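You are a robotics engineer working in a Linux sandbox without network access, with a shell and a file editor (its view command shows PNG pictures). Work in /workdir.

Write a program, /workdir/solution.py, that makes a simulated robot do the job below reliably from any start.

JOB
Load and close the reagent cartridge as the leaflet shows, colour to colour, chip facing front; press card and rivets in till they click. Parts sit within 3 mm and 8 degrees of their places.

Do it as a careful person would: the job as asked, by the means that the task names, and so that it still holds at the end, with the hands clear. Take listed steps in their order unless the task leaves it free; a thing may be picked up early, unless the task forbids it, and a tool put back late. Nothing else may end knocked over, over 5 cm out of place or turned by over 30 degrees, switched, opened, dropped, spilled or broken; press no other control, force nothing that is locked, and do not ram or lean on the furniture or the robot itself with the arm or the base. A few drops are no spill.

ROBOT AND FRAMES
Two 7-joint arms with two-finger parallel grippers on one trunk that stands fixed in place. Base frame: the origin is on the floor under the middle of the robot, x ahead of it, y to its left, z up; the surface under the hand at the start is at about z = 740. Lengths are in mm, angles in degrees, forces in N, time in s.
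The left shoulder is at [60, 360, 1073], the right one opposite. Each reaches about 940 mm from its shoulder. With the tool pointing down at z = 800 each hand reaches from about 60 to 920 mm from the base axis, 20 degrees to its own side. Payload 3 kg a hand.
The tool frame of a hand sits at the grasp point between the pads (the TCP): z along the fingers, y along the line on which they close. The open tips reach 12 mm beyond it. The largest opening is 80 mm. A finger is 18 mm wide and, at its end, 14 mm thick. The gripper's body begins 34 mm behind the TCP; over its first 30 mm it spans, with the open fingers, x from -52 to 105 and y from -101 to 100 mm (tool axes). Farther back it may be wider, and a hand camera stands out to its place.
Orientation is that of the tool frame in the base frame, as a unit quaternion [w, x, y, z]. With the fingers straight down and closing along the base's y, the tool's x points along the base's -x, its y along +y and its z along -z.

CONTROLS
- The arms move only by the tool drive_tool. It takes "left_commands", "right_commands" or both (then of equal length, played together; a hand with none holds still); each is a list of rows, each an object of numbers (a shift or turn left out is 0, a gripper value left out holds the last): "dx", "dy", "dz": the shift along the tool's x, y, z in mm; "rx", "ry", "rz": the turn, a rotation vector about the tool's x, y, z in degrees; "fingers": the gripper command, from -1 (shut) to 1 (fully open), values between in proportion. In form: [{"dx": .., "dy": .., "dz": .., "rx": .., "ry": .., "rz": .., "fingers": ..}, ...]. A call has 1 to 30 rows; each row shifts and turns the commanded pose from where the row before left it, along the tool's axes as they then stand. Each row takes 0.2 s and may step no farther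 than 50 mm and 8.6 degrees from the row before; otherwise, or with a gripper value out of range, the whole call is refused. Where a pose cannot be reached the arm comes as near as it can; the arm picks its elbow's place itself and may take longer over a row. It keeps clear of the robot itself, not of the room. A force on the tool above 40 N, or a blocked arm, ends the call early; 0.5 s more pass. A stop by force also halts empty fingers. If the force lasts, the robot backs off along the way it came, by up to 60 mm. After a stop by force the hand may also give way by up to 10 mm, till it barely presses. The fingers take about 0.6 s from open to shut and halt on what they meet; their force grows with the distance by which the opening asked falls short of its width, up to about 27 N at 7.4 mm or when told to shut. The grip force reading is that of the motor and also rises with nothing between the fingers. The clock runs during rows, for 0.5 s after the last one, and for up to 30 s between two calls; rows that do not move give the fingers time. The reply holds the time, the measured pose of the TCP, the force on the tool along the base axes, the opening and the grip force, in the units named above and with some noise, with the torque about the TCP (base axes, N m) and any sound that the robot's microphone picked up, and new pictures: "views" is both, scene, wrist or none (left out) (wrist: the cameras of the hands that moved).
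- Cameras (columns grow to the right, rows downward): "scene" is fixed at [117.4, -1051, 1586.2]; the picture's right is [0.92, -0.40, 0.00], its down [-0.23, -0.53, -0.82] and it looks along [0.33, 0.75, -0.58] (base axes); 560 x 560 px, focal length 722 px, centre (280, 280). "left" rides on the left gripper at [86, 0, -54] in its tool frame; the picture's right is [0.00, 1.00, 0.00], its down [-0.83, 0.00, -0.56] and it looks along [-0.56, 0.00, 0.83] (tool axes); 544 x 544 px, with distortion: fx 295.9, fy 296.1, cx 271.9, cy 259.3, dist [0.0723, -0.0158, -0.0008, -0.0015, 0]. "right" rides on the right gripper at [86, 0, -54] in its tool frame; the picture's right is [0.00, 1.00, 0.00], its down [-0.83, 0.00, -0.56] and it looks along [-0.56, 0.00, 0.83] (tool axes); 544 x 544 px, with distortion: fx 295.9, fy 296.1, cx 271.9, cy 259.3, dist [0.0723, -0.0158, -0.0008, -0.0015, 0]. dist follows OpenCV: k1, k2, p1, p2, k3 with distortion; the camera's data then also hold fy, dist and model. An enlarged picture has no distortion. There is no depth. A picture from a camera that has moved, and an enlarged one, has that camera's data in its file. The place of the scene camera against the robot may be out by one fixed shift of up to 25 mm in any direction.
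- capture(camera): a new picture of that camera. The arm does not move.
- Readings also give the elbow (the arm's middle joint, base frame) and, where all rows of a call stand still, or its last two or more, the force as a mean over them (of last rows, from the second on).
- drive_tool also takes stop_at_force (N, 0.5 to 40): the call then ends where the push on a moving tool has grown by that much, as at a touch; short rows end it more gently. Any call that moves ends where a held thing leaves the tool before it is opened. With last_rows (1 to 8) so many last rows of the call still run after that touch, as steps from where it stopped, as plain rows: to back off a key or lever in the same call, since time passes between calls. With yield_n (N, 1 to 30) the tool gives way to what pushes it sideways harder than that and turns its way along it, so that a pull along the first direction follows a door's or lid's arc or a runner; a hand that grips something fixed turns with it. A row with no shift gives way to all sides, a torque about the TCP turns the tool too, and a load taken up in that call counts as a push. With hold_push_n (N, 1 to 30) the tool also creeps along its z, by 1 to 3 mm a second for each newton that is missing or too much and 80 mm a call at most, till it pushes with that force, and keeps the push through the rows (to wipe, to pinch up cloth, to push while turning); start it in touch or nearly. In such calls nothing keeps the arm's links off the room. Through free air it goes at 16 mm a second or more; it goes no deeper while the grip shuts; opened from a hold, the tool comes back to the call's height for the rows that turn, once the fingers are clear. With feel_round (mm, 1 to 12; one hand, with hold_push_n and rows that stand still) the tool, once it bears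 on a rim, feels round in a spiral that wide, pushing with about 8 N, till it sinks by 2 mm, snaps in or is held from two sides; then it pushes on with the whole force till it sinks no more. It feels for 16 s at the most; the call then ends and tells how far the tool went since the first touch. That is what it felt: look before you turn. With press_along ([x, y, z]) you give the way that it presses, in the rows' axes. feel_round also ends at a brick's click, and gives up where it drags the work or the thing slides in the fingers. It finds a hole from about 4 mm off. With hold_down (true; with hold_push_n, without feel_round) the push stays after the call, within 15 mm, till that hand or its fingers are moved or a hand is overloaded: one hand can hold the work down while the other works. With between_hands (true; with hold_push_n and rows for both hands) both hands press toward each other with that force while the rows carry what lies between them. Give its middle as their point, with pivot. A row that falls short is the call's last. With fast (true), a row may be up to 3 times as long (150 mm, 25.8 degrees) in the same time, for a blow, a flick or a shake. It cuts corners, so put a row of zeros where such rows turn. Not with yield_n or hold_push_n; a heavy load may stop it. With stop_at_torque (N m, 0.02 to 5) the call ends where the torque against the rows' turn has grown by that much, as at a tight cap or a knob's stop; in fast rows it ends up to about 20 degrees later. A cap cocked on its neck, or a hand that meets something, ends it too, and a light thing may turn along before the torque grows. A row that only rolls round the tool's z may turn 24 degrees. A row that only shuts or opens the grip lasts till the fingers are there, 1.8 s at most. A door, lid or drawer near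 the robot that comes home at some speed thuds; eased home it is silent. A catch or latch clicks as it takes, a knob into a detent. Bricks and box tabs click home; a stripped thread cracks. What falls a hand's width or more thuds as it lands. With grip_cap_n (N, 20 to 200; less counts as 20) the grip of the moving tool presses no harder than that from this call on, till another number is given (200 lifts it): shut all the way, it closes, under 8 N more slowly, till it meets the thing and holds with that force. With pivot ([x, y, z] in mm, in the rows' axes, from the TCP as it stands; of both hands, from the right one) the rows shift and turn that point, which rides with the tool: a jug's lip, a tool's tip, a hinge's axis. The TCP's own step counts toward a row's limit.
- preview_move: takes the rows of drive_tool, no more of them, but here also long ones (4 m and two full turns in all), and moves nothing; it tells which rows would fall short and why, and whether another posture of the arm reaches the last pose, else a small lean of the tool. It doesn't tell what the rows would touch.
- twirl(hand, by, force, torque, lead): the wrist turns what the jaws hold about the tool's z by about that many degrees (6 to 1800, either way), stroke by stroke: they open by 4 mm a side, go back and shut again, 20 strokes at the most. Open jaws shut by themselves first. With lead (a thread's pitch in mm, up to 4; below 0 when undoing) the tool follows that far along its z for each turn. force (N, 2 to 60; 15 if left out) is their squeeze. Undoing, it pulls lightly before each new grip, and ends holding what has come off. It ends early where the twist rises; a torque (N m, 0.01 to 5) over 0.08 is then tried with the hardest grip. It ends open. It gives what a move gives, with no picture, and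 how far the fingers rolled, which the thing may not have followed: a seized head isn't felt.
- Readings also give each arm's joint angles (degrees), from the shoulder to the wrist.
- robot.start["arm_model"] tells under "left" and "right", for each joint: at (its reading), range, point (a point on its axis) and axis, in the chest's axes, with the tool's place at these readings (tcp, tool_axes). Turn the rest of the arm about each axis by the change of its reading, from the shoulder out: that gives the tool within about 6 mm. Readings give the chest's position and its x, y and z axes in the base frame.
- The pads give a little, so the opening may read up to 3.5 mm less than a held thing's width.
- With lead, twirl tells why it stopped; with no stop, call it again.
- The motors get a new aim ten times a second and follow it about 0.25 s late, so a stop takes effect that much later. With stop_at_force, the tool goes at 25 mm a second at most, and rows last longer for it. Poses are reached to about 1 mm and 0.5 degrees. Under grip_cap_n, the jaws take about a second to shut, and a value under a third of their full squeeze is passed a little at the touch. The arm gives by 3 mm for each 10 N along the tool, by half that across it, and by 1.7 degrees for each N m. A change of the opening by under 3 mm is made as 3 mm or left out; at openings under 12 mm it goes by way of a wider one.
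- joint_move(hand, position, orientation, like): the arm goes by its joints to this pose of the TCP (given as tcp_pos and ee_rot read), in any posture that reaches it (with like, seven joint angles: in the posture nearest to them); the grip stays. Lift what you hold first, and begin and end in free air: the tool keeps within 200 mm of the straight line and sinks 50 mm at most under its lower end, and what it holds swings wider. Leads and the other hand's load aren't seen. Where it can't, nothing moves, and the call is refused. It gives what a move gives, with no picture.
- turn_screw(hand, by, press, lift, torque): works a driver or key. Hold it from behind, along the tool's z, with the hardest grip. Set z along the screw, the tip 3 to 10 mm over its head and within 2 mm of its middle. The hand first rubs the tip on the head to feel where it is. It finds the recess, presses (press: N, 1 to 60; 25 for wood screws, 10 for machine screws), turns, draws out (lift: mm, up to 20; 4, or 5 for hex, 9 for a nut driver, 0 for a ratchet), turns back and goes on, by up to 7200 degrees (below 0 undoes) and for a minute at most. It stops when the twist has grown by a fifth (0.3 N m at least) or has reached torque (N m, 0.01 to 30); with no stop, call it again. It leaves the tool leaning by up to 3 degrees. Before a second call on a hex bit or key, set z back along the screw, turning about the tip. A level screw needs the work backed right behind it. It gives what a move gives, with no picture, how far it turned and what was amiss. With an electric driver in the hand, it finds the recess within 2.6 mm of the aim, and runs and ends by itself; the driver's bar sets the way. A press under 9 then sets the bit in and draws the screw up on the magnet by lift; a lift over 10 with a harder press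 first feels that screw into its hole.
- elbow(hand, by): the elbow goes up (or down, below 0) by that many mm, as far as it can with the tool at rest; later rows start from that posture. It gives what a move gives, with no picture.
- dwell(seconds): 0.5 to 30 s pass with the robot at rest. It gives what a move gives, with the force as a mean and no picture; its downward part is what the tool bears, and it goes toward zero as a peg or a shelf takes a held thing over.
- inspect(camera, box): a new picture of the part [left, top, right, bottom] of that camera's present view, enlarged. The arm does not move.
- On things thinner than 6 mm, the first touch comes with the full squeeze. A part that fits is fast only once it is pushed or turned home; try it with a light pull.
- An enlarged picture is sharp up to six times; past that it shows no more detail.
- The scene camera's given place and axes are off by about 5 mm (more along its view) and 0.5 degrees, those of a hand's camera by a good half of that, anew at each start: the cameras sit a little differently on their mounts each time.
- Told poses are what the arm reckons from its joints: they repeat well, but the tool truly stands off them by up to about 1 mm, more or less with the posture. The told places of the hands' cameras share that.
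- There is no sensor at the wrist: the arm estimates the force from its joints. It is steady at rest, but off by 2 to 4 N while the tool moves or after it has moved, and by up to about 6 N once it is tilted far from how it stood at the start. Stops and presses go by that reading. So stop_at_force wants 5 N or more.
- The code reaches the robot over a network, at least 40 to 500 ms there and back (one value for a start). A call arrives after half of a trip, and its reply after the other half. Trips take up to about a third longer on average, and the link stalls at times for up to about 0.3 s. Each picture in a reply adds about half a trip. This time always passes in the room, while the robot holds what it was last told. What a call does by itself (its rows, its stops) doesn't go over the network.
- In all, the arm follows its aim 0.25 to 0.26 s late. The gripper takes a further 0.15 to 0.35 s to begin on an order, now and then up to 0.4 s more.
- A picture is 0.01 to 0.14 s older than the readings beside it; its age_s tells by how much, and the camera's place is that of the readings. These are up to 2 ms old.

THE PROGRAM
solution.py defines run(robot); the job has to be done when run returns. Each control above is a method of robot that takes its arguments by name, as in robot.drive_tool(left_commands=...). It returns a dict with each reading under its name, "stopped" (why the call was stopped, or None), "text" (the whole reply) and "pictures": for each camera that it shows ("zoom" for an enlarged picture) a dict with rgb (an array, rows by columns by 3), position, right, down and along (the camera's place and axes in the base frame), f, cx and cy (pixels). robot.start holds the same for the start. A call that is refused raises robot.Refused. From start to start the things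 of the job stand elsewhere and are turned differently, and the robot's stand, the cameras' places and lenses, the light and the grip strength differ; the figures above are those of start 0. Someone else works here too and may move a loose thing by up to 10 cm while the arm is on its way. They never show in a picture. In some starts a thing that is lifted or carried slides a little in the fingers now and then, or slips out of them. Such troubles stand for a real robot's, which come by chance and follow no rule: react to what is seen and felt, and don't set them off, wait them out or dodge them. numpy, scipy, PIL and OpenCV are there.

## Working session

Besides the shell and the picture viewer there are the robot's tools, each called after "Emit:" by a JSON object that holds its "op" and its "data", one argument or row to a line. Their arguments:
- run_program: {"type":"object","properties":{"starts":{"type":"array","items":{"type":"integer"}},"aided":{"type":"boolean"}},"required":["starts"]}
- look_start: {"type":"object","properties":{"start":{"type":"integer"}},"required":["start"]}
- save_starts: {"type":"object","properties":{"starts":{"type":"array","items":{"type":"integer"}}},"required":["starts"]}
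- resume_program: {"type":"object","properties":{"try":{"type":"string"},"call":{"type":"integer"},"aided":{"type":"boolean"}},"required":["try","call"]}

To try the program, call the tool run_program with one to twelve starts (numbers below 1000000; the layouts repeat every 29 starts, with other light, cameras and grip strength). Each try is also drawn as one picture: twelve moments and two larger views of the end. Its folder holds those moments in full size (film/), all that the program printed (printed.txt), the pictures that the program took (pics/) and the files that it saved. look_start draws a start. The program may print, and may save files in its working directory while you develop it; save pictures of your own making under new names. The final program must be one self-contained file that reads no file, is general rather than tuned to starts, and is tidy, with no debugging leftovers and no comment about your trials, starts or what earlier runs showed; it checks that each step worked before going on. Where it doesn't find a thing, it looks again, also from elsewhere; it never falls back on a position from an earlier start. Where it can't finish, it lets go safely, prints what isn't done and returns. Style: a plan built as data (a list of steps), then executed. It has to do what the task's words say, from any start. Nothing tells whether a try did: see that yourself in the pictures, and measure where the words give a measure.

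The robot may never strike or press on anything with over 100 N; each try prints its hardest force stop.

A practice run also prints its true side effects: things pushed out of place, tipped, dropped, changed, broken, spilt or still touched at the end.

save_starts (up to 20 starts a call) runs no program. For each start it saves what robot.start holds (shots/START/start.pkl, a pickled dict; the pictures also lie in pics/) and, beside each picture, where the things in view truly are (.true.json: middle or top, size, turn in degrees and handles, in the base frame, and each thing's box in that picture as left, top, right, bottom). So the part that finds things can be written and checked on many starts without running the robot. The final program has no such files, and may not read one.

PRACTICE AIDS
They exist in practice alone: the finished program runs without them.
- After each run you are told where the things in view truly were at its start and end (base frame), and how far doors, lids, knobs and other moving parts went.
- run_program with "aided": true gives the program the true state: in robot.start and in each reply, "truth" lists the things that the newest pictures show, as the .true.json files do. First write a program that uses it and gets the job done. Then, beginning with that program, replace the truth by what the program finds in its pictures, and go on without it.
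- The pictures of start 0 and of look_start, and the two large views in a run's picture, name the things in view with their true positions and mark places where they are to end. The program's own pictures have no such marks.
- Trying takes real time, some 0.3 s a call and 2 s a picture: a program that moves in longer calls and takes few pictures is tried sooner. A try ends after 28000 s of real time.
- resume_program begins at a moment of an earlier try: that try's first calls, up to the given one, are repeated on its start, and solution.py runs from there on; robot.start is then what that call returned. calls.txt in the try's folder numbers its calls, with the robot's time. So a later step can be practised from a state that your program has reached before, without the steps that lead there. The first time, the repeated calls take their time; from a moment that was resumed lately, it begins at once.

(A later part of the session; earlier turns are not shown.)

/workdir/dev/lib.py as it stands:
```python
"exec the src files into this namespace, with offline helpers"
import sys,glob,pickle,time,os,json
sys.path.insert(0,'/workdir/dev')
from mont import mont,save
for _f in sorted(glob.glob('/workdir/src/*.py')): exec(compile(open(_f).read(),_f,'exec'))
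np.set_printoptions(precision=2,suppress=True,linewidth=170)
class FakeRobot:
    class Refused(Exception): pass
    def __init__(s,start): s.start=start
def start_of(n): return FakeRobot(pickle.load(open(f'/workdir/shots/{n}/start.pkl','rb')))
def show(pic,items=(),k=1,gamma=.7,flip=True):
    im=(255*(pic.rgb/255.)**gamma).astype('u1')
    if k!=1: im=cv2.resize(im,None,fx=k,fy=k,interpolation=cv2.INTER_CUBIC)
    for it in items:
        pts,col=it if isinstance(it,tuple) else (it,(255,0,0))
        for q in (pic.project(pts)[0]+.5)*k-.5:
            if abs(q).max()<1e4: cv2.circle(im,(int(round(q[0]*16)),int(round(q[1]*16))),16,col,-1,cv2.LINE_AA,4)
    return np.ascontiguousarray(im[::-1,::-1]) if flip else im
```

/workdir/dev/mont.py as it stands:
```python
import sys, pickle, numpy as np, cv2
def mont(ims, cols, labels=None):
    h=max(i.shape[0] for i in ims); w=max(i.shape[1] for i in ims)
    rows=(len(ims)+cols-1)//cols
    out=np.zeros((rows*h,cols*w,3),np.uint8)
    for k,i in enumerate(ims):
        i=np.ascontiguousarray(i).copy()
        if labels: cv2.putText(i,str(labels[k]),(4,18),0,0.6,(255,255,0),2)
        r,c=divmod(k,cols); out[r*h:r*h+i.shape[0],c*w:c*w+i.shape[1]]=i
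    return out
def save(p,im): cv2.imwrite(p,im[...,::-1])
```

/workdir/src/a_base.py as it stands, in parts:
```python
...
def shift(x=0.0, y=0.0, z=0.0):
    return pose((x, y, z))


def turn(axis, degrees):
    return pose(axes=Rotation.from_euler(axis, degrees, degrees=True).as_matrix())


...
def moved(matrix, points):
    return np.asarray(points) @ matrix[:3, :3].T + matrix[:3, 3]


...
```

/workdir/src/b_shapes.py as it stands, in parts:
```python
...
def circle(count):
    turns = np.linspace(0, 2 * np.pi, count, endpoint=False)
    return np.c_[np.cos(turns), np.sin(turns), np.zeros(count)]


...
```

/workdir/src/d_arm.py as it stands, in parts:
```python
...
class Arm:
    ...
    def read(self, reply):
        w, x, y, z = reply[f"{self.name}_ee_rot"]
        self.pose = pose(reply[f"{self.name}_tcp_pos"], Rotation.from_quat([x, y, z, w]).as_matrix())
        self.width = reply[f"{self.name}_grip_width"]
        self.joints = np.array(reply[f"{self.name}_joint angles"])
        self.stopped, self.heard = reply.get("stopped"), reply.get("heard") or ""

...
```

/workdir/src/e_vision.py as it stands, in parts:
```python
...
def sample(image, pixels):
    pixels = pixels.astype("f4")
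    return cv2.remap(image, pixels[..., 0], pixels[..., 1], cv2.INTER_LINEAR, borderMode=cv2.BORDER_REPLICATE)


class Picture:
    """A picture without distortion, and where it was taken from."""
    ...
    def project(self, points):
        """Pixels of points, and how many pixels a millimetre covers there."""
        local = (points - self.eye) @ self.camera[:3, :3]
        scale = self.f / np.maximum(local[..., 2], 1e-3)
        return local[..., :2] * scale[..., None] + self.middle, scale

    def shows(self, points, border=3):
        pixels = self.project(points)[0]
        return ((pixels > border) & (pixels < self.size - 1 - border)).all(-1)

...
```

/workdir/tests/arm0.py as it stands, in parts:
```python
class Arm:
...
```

View /workdir/tmp/a.png

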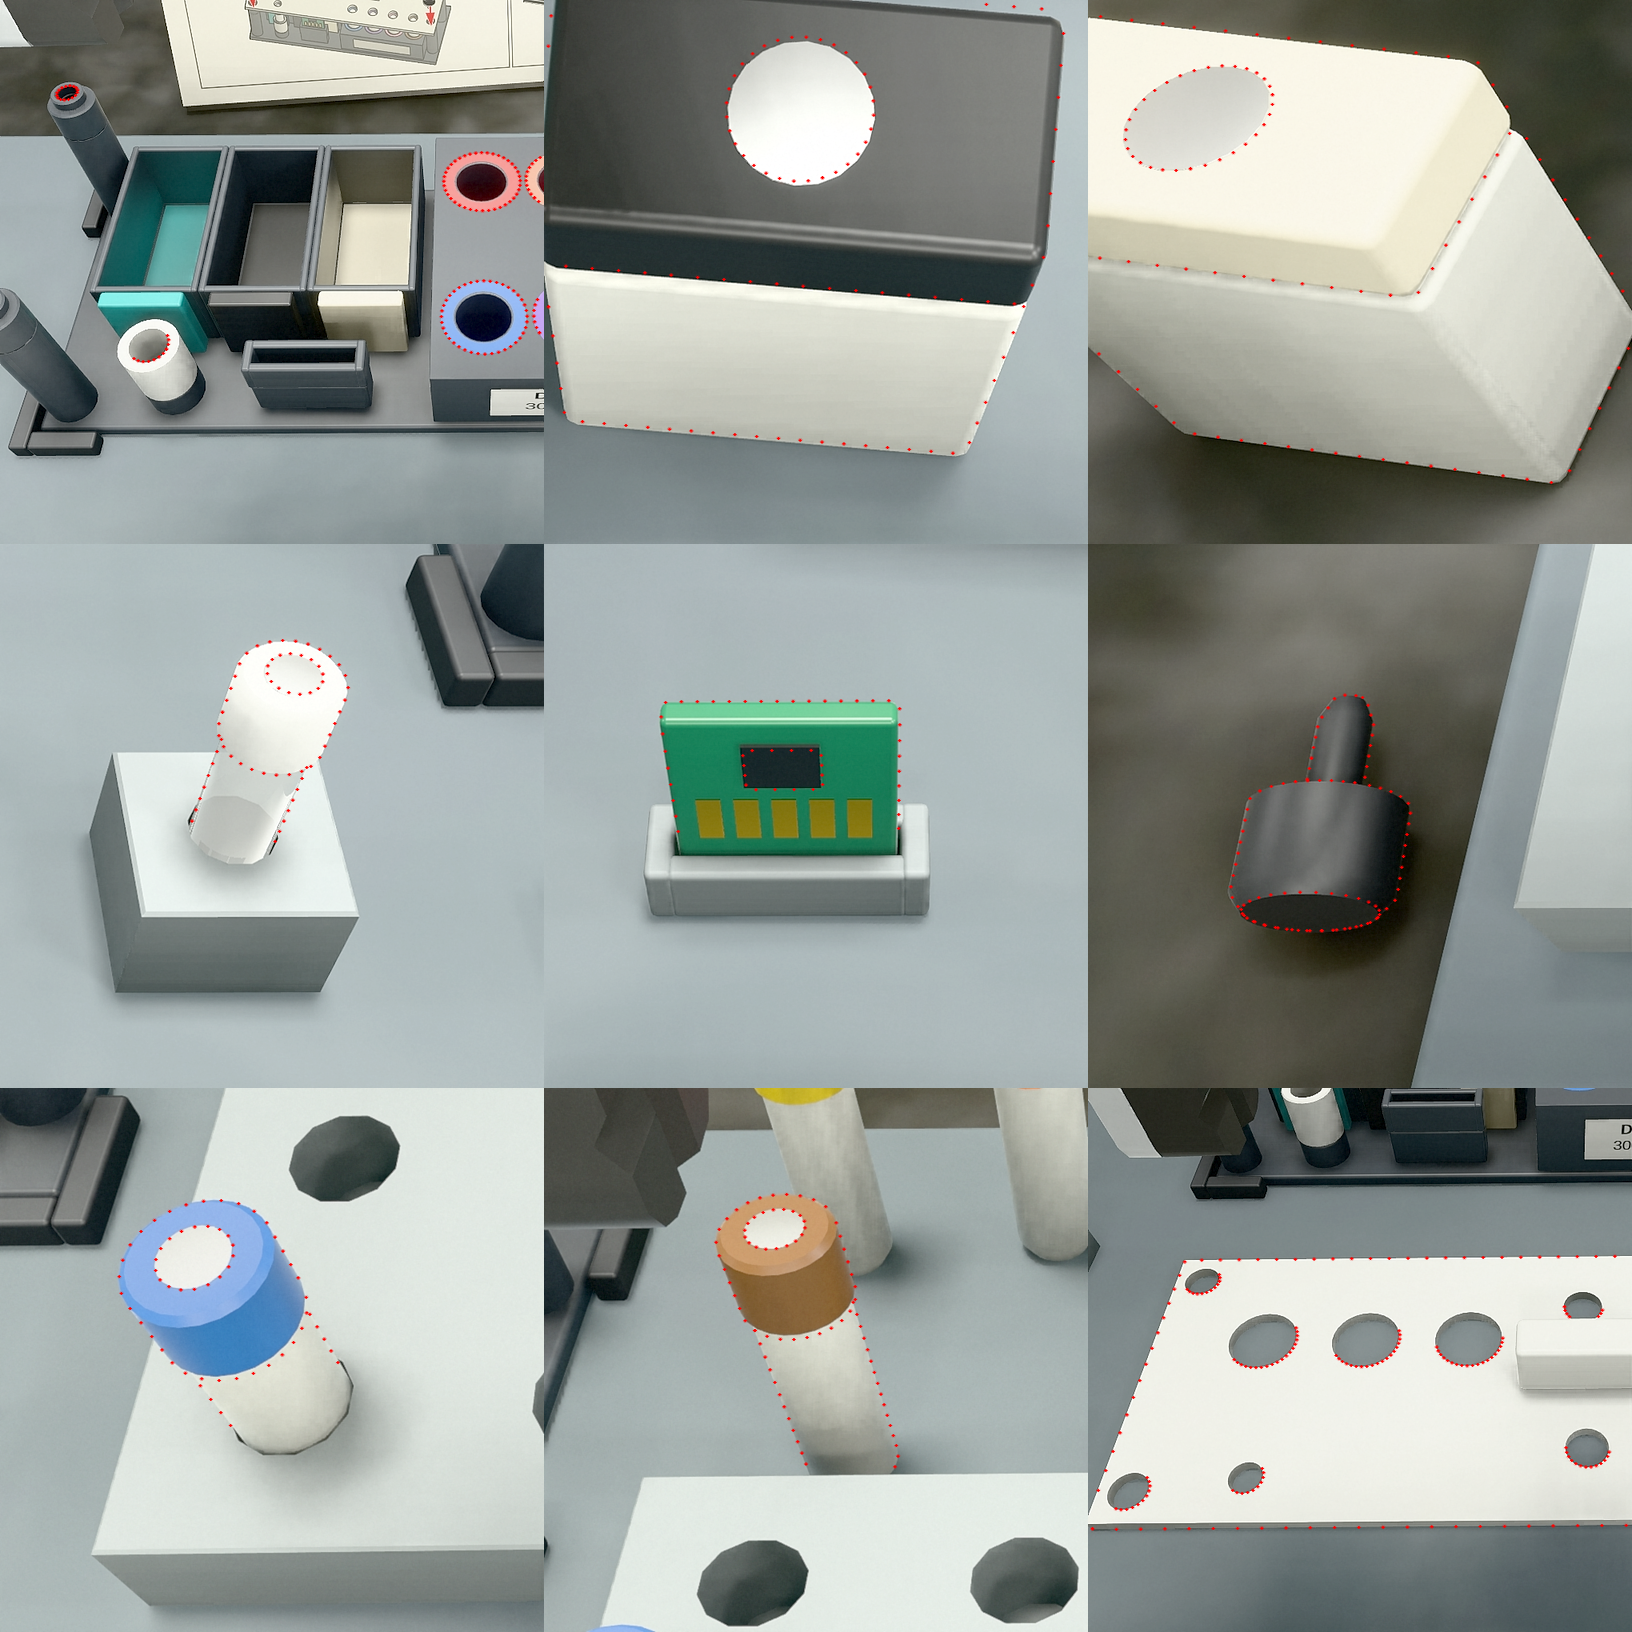

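```bash
cd /workdir && df -h . | tail -1; ls runs/011_start0/pics | head; cat runs/011_start0/pics/*_zoom*.json | head -c 900; echo; du -sh runs/011_start0; python - <<'EOF'
exec(open('dev/lib.py').read())
def chroma(rgb):
    rgb=rgb.astype('f4'); c=(rgb-rgb.mean(-1,keepdims=True))/(rgb.mean(-1,keepdims=True)+30)
    return c/np.hypot(norm(c,axis=-1,keepdims=True),.25)
def guesses(pictures,z):
    cell=2.; xs=np.arange(300,1100,cell); ys=np.arange(-800,800,cell)
    plane=np.stack(np.broadcast_arrays(xs[None],ys[:,None],z+WELL_TOP),-1)
    best=[]
    for p in pictures:
        flat=sample(chroma(p.rgb),p.project(plane)[0])*p.shows(plane)[...,None].astype('f4')
        flat-=cv2.blur(flat,(41,41))
        res=[]
        for yaw in range(-135,-44,3):
            st=np.zeros((81,81,3),'f4')
            for c,(u,v) in WELLS.items():
                q=moved(turn('z',yaw),[u-54,v,0])[:2]/cell+40
                cv2.circle(st,tuple(np.rint(q*16).astype(int).tolist()),int(10*16/cell),chroma(np.array(RING_COLOURS[c])).tolist(),3,8,4)
            _,top,_,(i,j)=cv2.minMaxLoc(cv2.matchTemplate(flat,st,cv2.TM_CCORR))
            res.append((top/(st**2).sum(),yaw,moved(shift(xs[i+40],ys[j+40],z)@turn('z',yaw),[-54,0,0])))
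        best.append(max(res,key=lambda r:r[0]))
    return best
for n in range(29):
    r=start_of(n); A={h:Arm(r,h) for h in ('left','right')}
    t=time.time(); g=guesses([Picture(d,A.get(k)) for k,d in r.start['pictures'].items()],748)
    print(n,list(r.start['pictures'])[0],[(round(s,2),y,p[:2].round().astype(int).tolist()) for s,y,p in g],round(time.time()-t,1))
EOF
```

```text
/dev/vda        252G  1.8G   80G   3% /
000_left.json
000_left.png
000_right.json
000_right.png
000_scene.json
000_scene.png
012_zoom.json
012_zoom.png
015_zoom.json
015_zoom.png
{"position": [382.3, 251.1, 857.6], "right": [-0.1925, 0.9813, 0.0035], "down": [0.5776, 0.1104, 0.8088], "along": [0.7933, 0.1578, -0.5881], "f": 1613.8, "cx": 276.5, "cy": 554.4, "age_s": 0.035}{"position": [382.9, 251.7, 785.2], "right": [-0.1923, 0.9813, 0.0039], "down": [0.5777, 0.11, 0.8088], "along": [0.7932, 0.1578, -0.5881], "f": 1155.4, "cx": 278.9, "cy": -72.5, "age_s": 0.046}{"position": [381.7, 251.2, 906.3], "right": [-0.1908, 0.9817, -0.0021], "down": [0.5713, 0.1128, 0.813], "along": [0.7983, 0.1539, -0.5823], "f": 1347.6, "cx": 271.0, "cy": -210.4, "age_s": 0.05}{"position": [643.8, 79.1, 941.3], "right": [-0.9959, -0.0904, -0.0019], "down": [-0.0722, 0.8068, -0.5863], "along": [0.0545, -0.5837, -0.8101], "f": 1157.4, "cx": 275.0, "cy": -220.3, "age_s": 0.048}{"position": [642.3, 78.9, 999.6], "right": [-0.9961, -0.0874, -0.003], "down": [-0.069, 0.8073, -0.5862], "along
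17M	runs/011_start0
0 scene [(np.float32(0.4), -87, [689, -58]), (np.float32(0.65), -84, [692, -70]), (np.float32(0.64), -84, [700, -64])] 2.4
1 scene [(np.float32(0.6), -96, [684, -110]), (np.float32(0.63), -96, [684, -66]), (np.float32(0.6), -96, [690, -74])] 2.6
2 scene [(np.float32(0.6), -93, [669, -132]), (np.float32(0.66), -90, [678, -132]), (np.float32(0.26), -93, [685, -128])] 2.5
3 scene [(np.float32(0.65), -90, [704, -40]), (np.float32(0.68), -90, [700, -30]), (np.float32(0.69), -90, [700, -40])] 2.4
4 scene [(np.float32(0.65), -96, [692, -134]), (np.float32(0.71), -96, [682, -162]), (np.float32(0.69), -96, [682, -160])] 3.0
5 scene [(np.float32(0.71), -93, [693, -20]), (np.float32(0.66), -93, [699, -48]), (np.float32(0.66), -93, [705, -42])] 2.6
6 scene [(np.float32(0.16), -63, [751, -172]), (np.float32(0.7), -87, [699, -66]), (np.float32(0.65), -87, [703, -70])] 2.5
7 scene [(np.float32(0.51), -96, [694, -92]), (np.float32(0.76), -96, [702, -94]), (np.float32(0.63), -96, [706, -88])] 2.5
8 scene [(np.float32(0.7), -93, [655, -452]), (np.float32(0.64), -93, [649, -468]), (np.float32(0.14), -135, [948, 198])] 2.3
9 scene [(np.float32(0.64), -96, [668, -96]), (np.float32(0.63), -96, [688, -88]), (np.float32(0.35), -96, [680, -86])] 2.3
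10 scene [(np.float32(0.65), -90, [704, -58]), (np.float32(0.61), -90, [698, -24]), (np.float32(0.5), -90, [700, -30])] 2.3
11 scene [(np.float32(0.22), -117, [1033, 760]), (np.float32(0.75), -93, [693, 168]), (np.float32(0.68), -93, [697, 162])] 2.3
12 scene [(np.float32(0.54), -84, [698, 64]), (np.float32(0.58), -84, [690, 60]), (np.float32(0.23), -117, [853, 764])] 2.3
13 scene [(np.float32(0.52), -96, [680, 82]), (np.float32(0.63), -93, [675, 40]), (np.float32(0.59), -93, [677, 40])] 2.9
14 scene [(np.float32(0.62), -87, [721, -26]), (np.float32(0.6), -87, [713, -4]), (np.float32(0.63), -90, [712, -4])] 2.6
15 scene [(np.float32(0.21), -51, [438, -110]), (np.float32(0.51), -84, [706, 50]), (np.float32(0.64), -84, [704, 38])] 2.9
16 scene [(np.float32(0.2), -105, [664, -432]), (np.float32(0.65), -96, [664, -210]), (np.float32(0.41), -96, [664, -208])] 2.4
17 scene [(np.float32(0.23), -84, [672, -160]), (np.float32(0.62), -90, [698, -16]), (np.float32(0.65), -87, [695, -12])] 2.5
18 scene [(np.float32(0.68), -93, [665, -34]), (np.float32(0.65), -93, [677, -26]), (np.float32(0.73), -93, [681, -30])] 2.6
19 scene [(np.float32(0.69), -99, [710, -57]), (np.float32(0.68), -96, [664, -86]), (np.float32(0.66), -96, [662, -72])] 2.5
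20 scene [(np.float32(0.67), -87, [673, -2]), (np.float32(0.57), -87, [669, -4]), (np.float32(0.7), -87, [675, 4])] 2.1
21 scene [(np.float32(0.55), -87, [697, -42]), (np.float32(0.61), -87, [713, -54]), (np.float32(0.28), -90, [722, -60])] 2.3
22 scene [(np.float32(0.71), -87, [725, 36]), (np.float32(0.66), -87, [711, 38]), (np.float32(0.66), -87, [707, 36])] 2.8
23 scene [(np.float32(0.62), -90, [666, -22]), (np.float32(0.66), -90, [670, -34]), (np.float32(0.52), -90, [664, -36])] 2.9
24 scene [(np.float32(0.55), -90, [708, -28]), (np.float32(0.54), -87, [691, -36]), (np.float32(0.57), -87, [693, -28])] 2.2
25 scene [(np.float32(0.61), -93, [699, -52]), (np.float32(0.62), -93, [689, -62]), (np.float32(0.33), -93, [695, -64])] 2.3
26 scene [(np.float32(0.53), -90, [734, 16]), (np.float32(0.59), -87, [689, -22]), (np.float32(0.63), -87, [691, -22])] 2.7
27 scene [(np.float32(0.66), -96, [682, -122]), (np.float32(0.65), -96, [670, -116]), (np.float32(0.38), -96, [676, -118])] 2.5
28 scene [(np.float32(0.53), -90, [700, -446]), (np.float32(0.59), -90, [670, -446]), (np.float32(0.19), -114, [940, 239])] 2.1
```

```bash
cd /workdir && ls -la . src dev tests tmp | head -120 && cat src/a_base.py src/b_shapes.py
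```

```text
.:
total 52
drwxr-xr-x 10 agent agent 4096 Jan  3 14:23 .
drwxr-xr-x 22 root  root  4096 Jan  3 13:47 ..
drwxr-xr-x  2 agent agent 4096 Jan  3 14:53 dev
drwxr-xr-x  2 agent agent 4096 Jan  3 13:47 pics
drwxr-xr-x 11 agent agent 4096 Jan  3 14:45 runs
drwxr-xr-x 31 agent agent 4096 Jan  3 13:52 shots
-rw-r--r--  1 agent agent 7422 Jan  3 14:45 solution.py
drwxr-xr-x  2 agent agent 4096 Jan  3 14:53 src
drwxr-xr-x  3 agent agent 4096 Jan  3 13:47 start0
drwxr-xr-x  2 agent agent 4096 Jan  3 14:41 tests
drwxr-xr-x  2 agent agent 4096 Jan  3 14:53 tmp

dev:
total 40
drwxr-xr-x  2 agent agent 4096 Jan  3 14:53 .
drwxr-xr-x 10 agent agent 4096 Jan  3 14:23 ..
-rw-r--r--  1 agent agent 4713 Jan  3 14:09 ba.py
-rw-r--r--  1 agent agent 1542 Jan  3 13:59 handgrid.py
-rw-r--r--  1 agent agent  976 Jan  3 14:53 lib.py
-rw-r--r--  1 agent agent  496 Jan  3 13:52 mont.py
-rw-r--r--  1 agent agent 2385 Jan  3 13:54 probe_lib.py
-rw-r--r--  1 agent agent  278 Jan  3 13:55 sh.py
-rw-r--r--  1 agent agent  338 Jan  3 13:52 truth.py

src:
total 52
drwxr-xr-x  2 agent agent 4096 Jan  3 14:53 .
drwxr-xr-x 10 agent agent 4096 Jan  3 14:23 ..
-rw-r--r--  1 agent agent 2032 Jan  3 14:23 a_base.py
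-rw-r--r--  1 agent agent 7341 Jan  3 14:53 b_shapes.py
-rw-r--r--  1 agent agent 4754 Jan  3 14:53 c_models.py
-rw-r--r--  1 agent agent 8467 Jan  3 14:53 d_arm.py
-rw-r--r--  1 agent agent 8310 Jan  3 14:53 e_vision.py

tests:
total 24
drwxr-xr-x  2 agent agent 4096 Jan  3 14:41 .
drwxr-xr-x 10 agent agent 4096 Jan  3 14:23 ..
-rw-r--r--  1 agent agent 2566 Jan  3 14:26 arm0.py
-rw-r--r--  1 agent agent 1476 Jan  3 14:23 t1.py
-rw-r--r--  1 agent agent 3571 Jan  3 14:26 t2.py
-rw-r--r--  1 agent agent 2824 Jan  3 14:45 t3.py

tmp:
total 17096
drwxr-xr-x  2 agent agent    4096 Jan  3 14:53 .
drwxr-xr-x 10 agent agent    4096 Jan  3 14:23 ..
-rw-r--r--  1 agent agent 2938195 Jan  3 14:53 a.png
-rw-r--r--  1 agent agent 1644340 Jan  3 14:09 b.png
-rw-r--r--  1 agent agent    2076 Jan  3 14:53 k.py
-rw-r--r--  1 agent agent 4171740 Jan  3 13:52 m0.png
-rw-r--r--  1 agent agent 4415955 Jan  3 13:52 m1.png
-rw-r--r--  1 agent agent 4277158 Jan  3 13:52 m2.png
-rw-r--r--  1 agent agent     432 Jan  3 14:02 o1.py
-rw-r--r--  1 agent agent    1775 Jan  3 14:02 o2.py
-rw-r--r--  1 agent agent    1488 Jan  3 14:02 o3.py
-rw-r--r--  1 agent agent    1899 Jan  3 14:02 o4.py
-rw-r--r--  1 agent agent    1282 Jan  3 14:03 o5.py
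-rw-r--r--  1 agent agent    2799 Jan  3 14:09 o6.py
-rw-r--r--  1 agent agent    1580 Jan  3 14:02 par.pkl
-rw-r--r--  1 agent agent    1915 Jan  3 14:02 par2.pkl
"""Load and close the reagent cartridge.

Lengths are in mm, angles in degrees unless a name says otherwise, poses are 4 x 4 matrices.
"""
import itertools
from dataclasses import dataclass, field
from functools import cached_property

import cv2
import numpy as np
from numpy.linalg import inv, norm
from scipy.spatial.transform import Rotation


class Trouble(Exception):
    """A step did not work out; the text says what was seen or felt."""


# ---------------------------------------------------------------- poses

UP = np.array([0.0, 0.0, 1.0])


def pose(position=(0, 0, 0), axes=np.eye(3)):
    matrix = np.eye(4)
    matrix[:3, :3], matrix[:3, 3] = axes, position
    return matrix


def shift(x=0.0, y=0.0, z=0.0):
    return pose((x, y, z))


def turn(axis, degrees):
    return pose(axes=Rotation.from_euler(axis, degrees, degrees=True).as_matrix())


def raised(matrix, height):
    return shift(z=height) @ matrix


def moved(matrix, points):
    return np.asarray(points) @ matrix[:3, :3].T + matrix[:3, 3]


def unit(vectors):
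    return vectors / np.maximum(norm(vectors, axis=-1, keepdims=True), 1e-9)


def rotation_vector(axes):
    return Rotation.from_matrix(axes).as_rotvec(degrees=True)


def angle(a, b):
    return np.degrees(np.arccos(np.clip(unit(a) @ unit(b), -1, 1)))


def heading(vector):
    return np.degrees(np.arctan2(vector[1], vector[0]))


def gap(a, b):
    """Distance and angle between two poses."""
    return norm(a[:3, 3] - b[:3, 3]), norm(rotation_vector(a[:3, :3].T @ b[:3, :3]))


def between(a, b, share):
    part = Rotation.from_rotvec(share * rotation_vector(a[:3, :3].T @ b[:3, :3]), degrees=True)
    return pose(a[:3, 3] + share * (b[:3, 3] - a[:3, 3]), a[:3, :3] @ part.as_matrix())


def nudged(matrix, change, pivot):
    """The pose after a small shift (change[:3]) and turn (change[3:], radians) about the pivot."""
    axes = Rotation.from_rotvec(change[3:]).as_matrix()
    return pose(pivot + change[:3] - axes @ pivot, axes) @ matrix


FINGERS_DOWN = turn("y", 180)


# ---------------------------------------------------------------- shapes

def circle(count):
    turns = np.linspace(0, 2 * np.pi, count, endpoint=False)
    return np.c_[np.cos(turns), np.sin(turns), np.zeros(count)]


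FACINGS = np.r_[circle(16), [UP, -UP]]


class Solid:
    """A convex body, given by its corners."""

    def __init__(self, corners, paint=None, axes=np.eye(3)):
        self.corners, self.paint, self.axes = corners, paint, axes
        self.low, self.high = corners.min(0), corners.max(0)
        self.centre = (self.low + self.high) / 2
        self.radius = norm(self.high - self.centre)

    def at(self, matrix):
        return Solid(moved(matrix, self.corners), self.paint, matrix[:3, :3] @ self.axes)

    def bounds(self, normals):
        return normals, (self.corners @ normals.T).max(0)

    @cached_property
    def faces(self):
        return self.bounds(FACINGS @ self.axes.T)

    @cached_property
    def roof(self):
        """The faces that bound the body and all the space under it."""
        normals = np.r_[FACINGS @ self.axes.T, [UP]]
        normals = np.r_[normals[normals[:, 2] > 0.01], normals * [1, 1, 0]]
        normals = unit(normals[norm(normals, axis=1) > 0.1])
        return self.bounds(np.unique(normals.round(3), axis=0))

    def clearance(self, points):
        """How far points stay from the body when they come straight from above."""
        normals, offsets = self.roof
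        return (points @ normals.T - offsets).max(-1)

    def hides(self, points, eye, shrink=0.3):
        """Whether the body lies between each point and the eye."""
        normals, offsets = self.faces
        outside = points @ normals.T - offsets + shrink
        rate = (eye - points) @ normals.T
        cut = -outside / np.where(abs(rate) < 1e-9, 1e-9, rate)
        enter = np.where(rate <= -1e-9, cut, 0).max(1)
        return enter < np.where(rate > -1e-9, cut, 1).min(1)

    def silhouette(self, eye, spacing):
        """Points of the outline seen from the eye, and the outward normals there."""
        rays = self.corners - eye
        ahead = unit(self.centre - eye)
        side = unit(np.cross(ahead, [0.8, 0.6, 0.01]))
        flat = rays @ np.c_[side, np.cross(ahead, side)] / np.maximum(rays @ ahead, 1)[:, None]
        ring = rays[cv2.convexHull(flat.astype("f4"), returnPoints=False)[:, 0]]
        onward = np.roll(ring, -1, axis=0)
        lengths = np.linalg.norm(np.cross(onward - ring, unit(ring)), axis=1) + 1e-6
        ends = np.cumsum(lengths)
        places = np.arange(spacing / 2, ends[-1], spacing)
        edge = np.searchsorted(ends, places)
        share = ((ends[edge] - places) / lengths[edge])[:, None]
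        points = eye + share * ring[edge] + (1 - share) * onward[edge]
        return points, unit(np.cross(onward, ring))[edge]

    def skin(self, spacing):
        """Points spread over the surface."""
        local = self.corners @ self.axes
        lines = [np.linspace(a, b, int(np.ceil((b - a) / spacing)) + 1) for a, b in zip(local.min(0), local.max(0))]
        points = np.array(list(itertools.product(*lines))) @ self.axes.T
        normals, offsets = self.faces
        for _ in range(2):
            excess = points @ normals.T - offsets
            points = points - np.maximum(excess.max(1), 0)[:, None] * normals[excess.argmax(1)]
        return points[(points @ normals.T - offsets).max(1) > -0.3 * spacing]


def block(x, y, z, paint=None, rounding=0.0):
    signs = np.array(list(itertools.product((-1, 1), repeat=3)))
    core = np.array(list(itertools.product(x, y, z)), float) - rounding * signs
    bulges = unit(np.array(list(itertools.product((0, 1, 2), repeat=3)))[1:]) if rounding else np.zeros((1, 3))
    return Solid((core[:, None] + rounding * signs[:, None] * bulges).reshape(-1, 3), paint)


def turned(profile, paint=None, x=0.0, y=0.0):
    """A body of revolution about an upright axis; the profile lists (radius, height)."""
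    return Solid(np.concatenate([radius * circle(32) + [x, y, z] for radius, z in profile]), paint)


@dataclass
class Mark:
    """A line on a face. It shows where its face looks at the eye and its wall does not."""
    points: np.ndarray
    tangents: np.ndarray
    face: np.ndarray
    walls: np.ndarray = None


def ring(x, y, z, radius, hole=False):
    spokes = circle(int(np.clip(4 * radius, 16, 40)))
    return Mark(radius * spokes + [x, y, z], np.cross(UP, spokes), UP, -spokes if hole else None)


def stroke(start, end, face, count=8):
    points = np.linspace(start, end, 2 * count + 1)[1::2]
    return Mark(points, np.tile(unit(points[-1] - points[0]), (count, 1)), np.array(face, float))


def hidden(points, eye, solids):
    """Whether any of the solids lies between each point and the eye."""
    covered = np.zeros(len(points), bool)
    if len(points) and solids:
        middle = points.mean(0)
        sight = unit(eye - middle)
        offsets = np.array([solid.centre for solid in solids]) - middle
        aside = norm(offsets - np.maximum(offsets @ sight, 0)[:, None] * sight, axis=1)
        spread = norm(points - middle, axis=1).max()
        for solid, distance in zip(solids, aside):
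            if distance < solid.radius + spread:
                covered |= solid.hides(points, eye)
    return covered


@dataclass(eq=False)
class Shape:
    """Solids and marks that move together. Solids without paint only hide things and stand in the way."""
    solids: list
    marks: list = field(default_factory=list)
    spacing: float = 2.0

    def at(self, matrix):
        return [solid.at(matrix) for solid in self.solids]

    @cached_property
    def corners(self):
        return np.concatenate([solid.corners for solid in self.solids])

    @cached_property
    def centre(self):
        return (self.corners.min(0) + self.corners.max(0)) / 2

    @cached_property
    def radius(self):
        return norm(self.corners - self.centre, axis=1).max()

    @cached_property
    def skin(self):
        return np.concatenate([solid.skin(max(3, self.radius / 12)) for solid in self.solids])

    def outline(self, matrix, eye, spacing=None):
        """The edges seen from the eye: points, their normals across the line of sight, and the solid of each."""
        eye = moved(inv(matrix), eye)
        pieces = []
        for index, solid in enumerate(self.solids):
            if solid.paint:
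                points, normals = solid.silhouette(eye, spacing or self.spacing)
                seen = ~hidden(points, eye, self.solids[:index] + self.solids[index + 1:])
                pieces.append(np.c_[points, normals, np.full(len(points), index)][seen])
        lines = [np.zeros((0, 7))]
        for mark in self.marks:
            sight = unit(eye - mark.points)
            seen = sight @ mark.face > 0.25
            if mark.walls is not None:
                seen &= (sight * mark.walls).sum(1) < 0
            lines.append(np.c_[mark.points, unit(np.cross(mark.tangents, sight)), np.full(len(sight), -1)][seen])
        lines = np.concatenate(lines)
        lines = lines[~hidden(lines[:, :3] + 0.5 * unit(eye - lines[:, :3]), eye, self.solids)]
        edges = np.concatenate(pieces + [lines[::int(np.ceil((spacing or self.spacing) / self.spacing))]])
        return moved(matrix, edges[:, :3]), edges[:, 3:6] @ matrix[:3, :3].T, edges[:, 6].astype(int)
```

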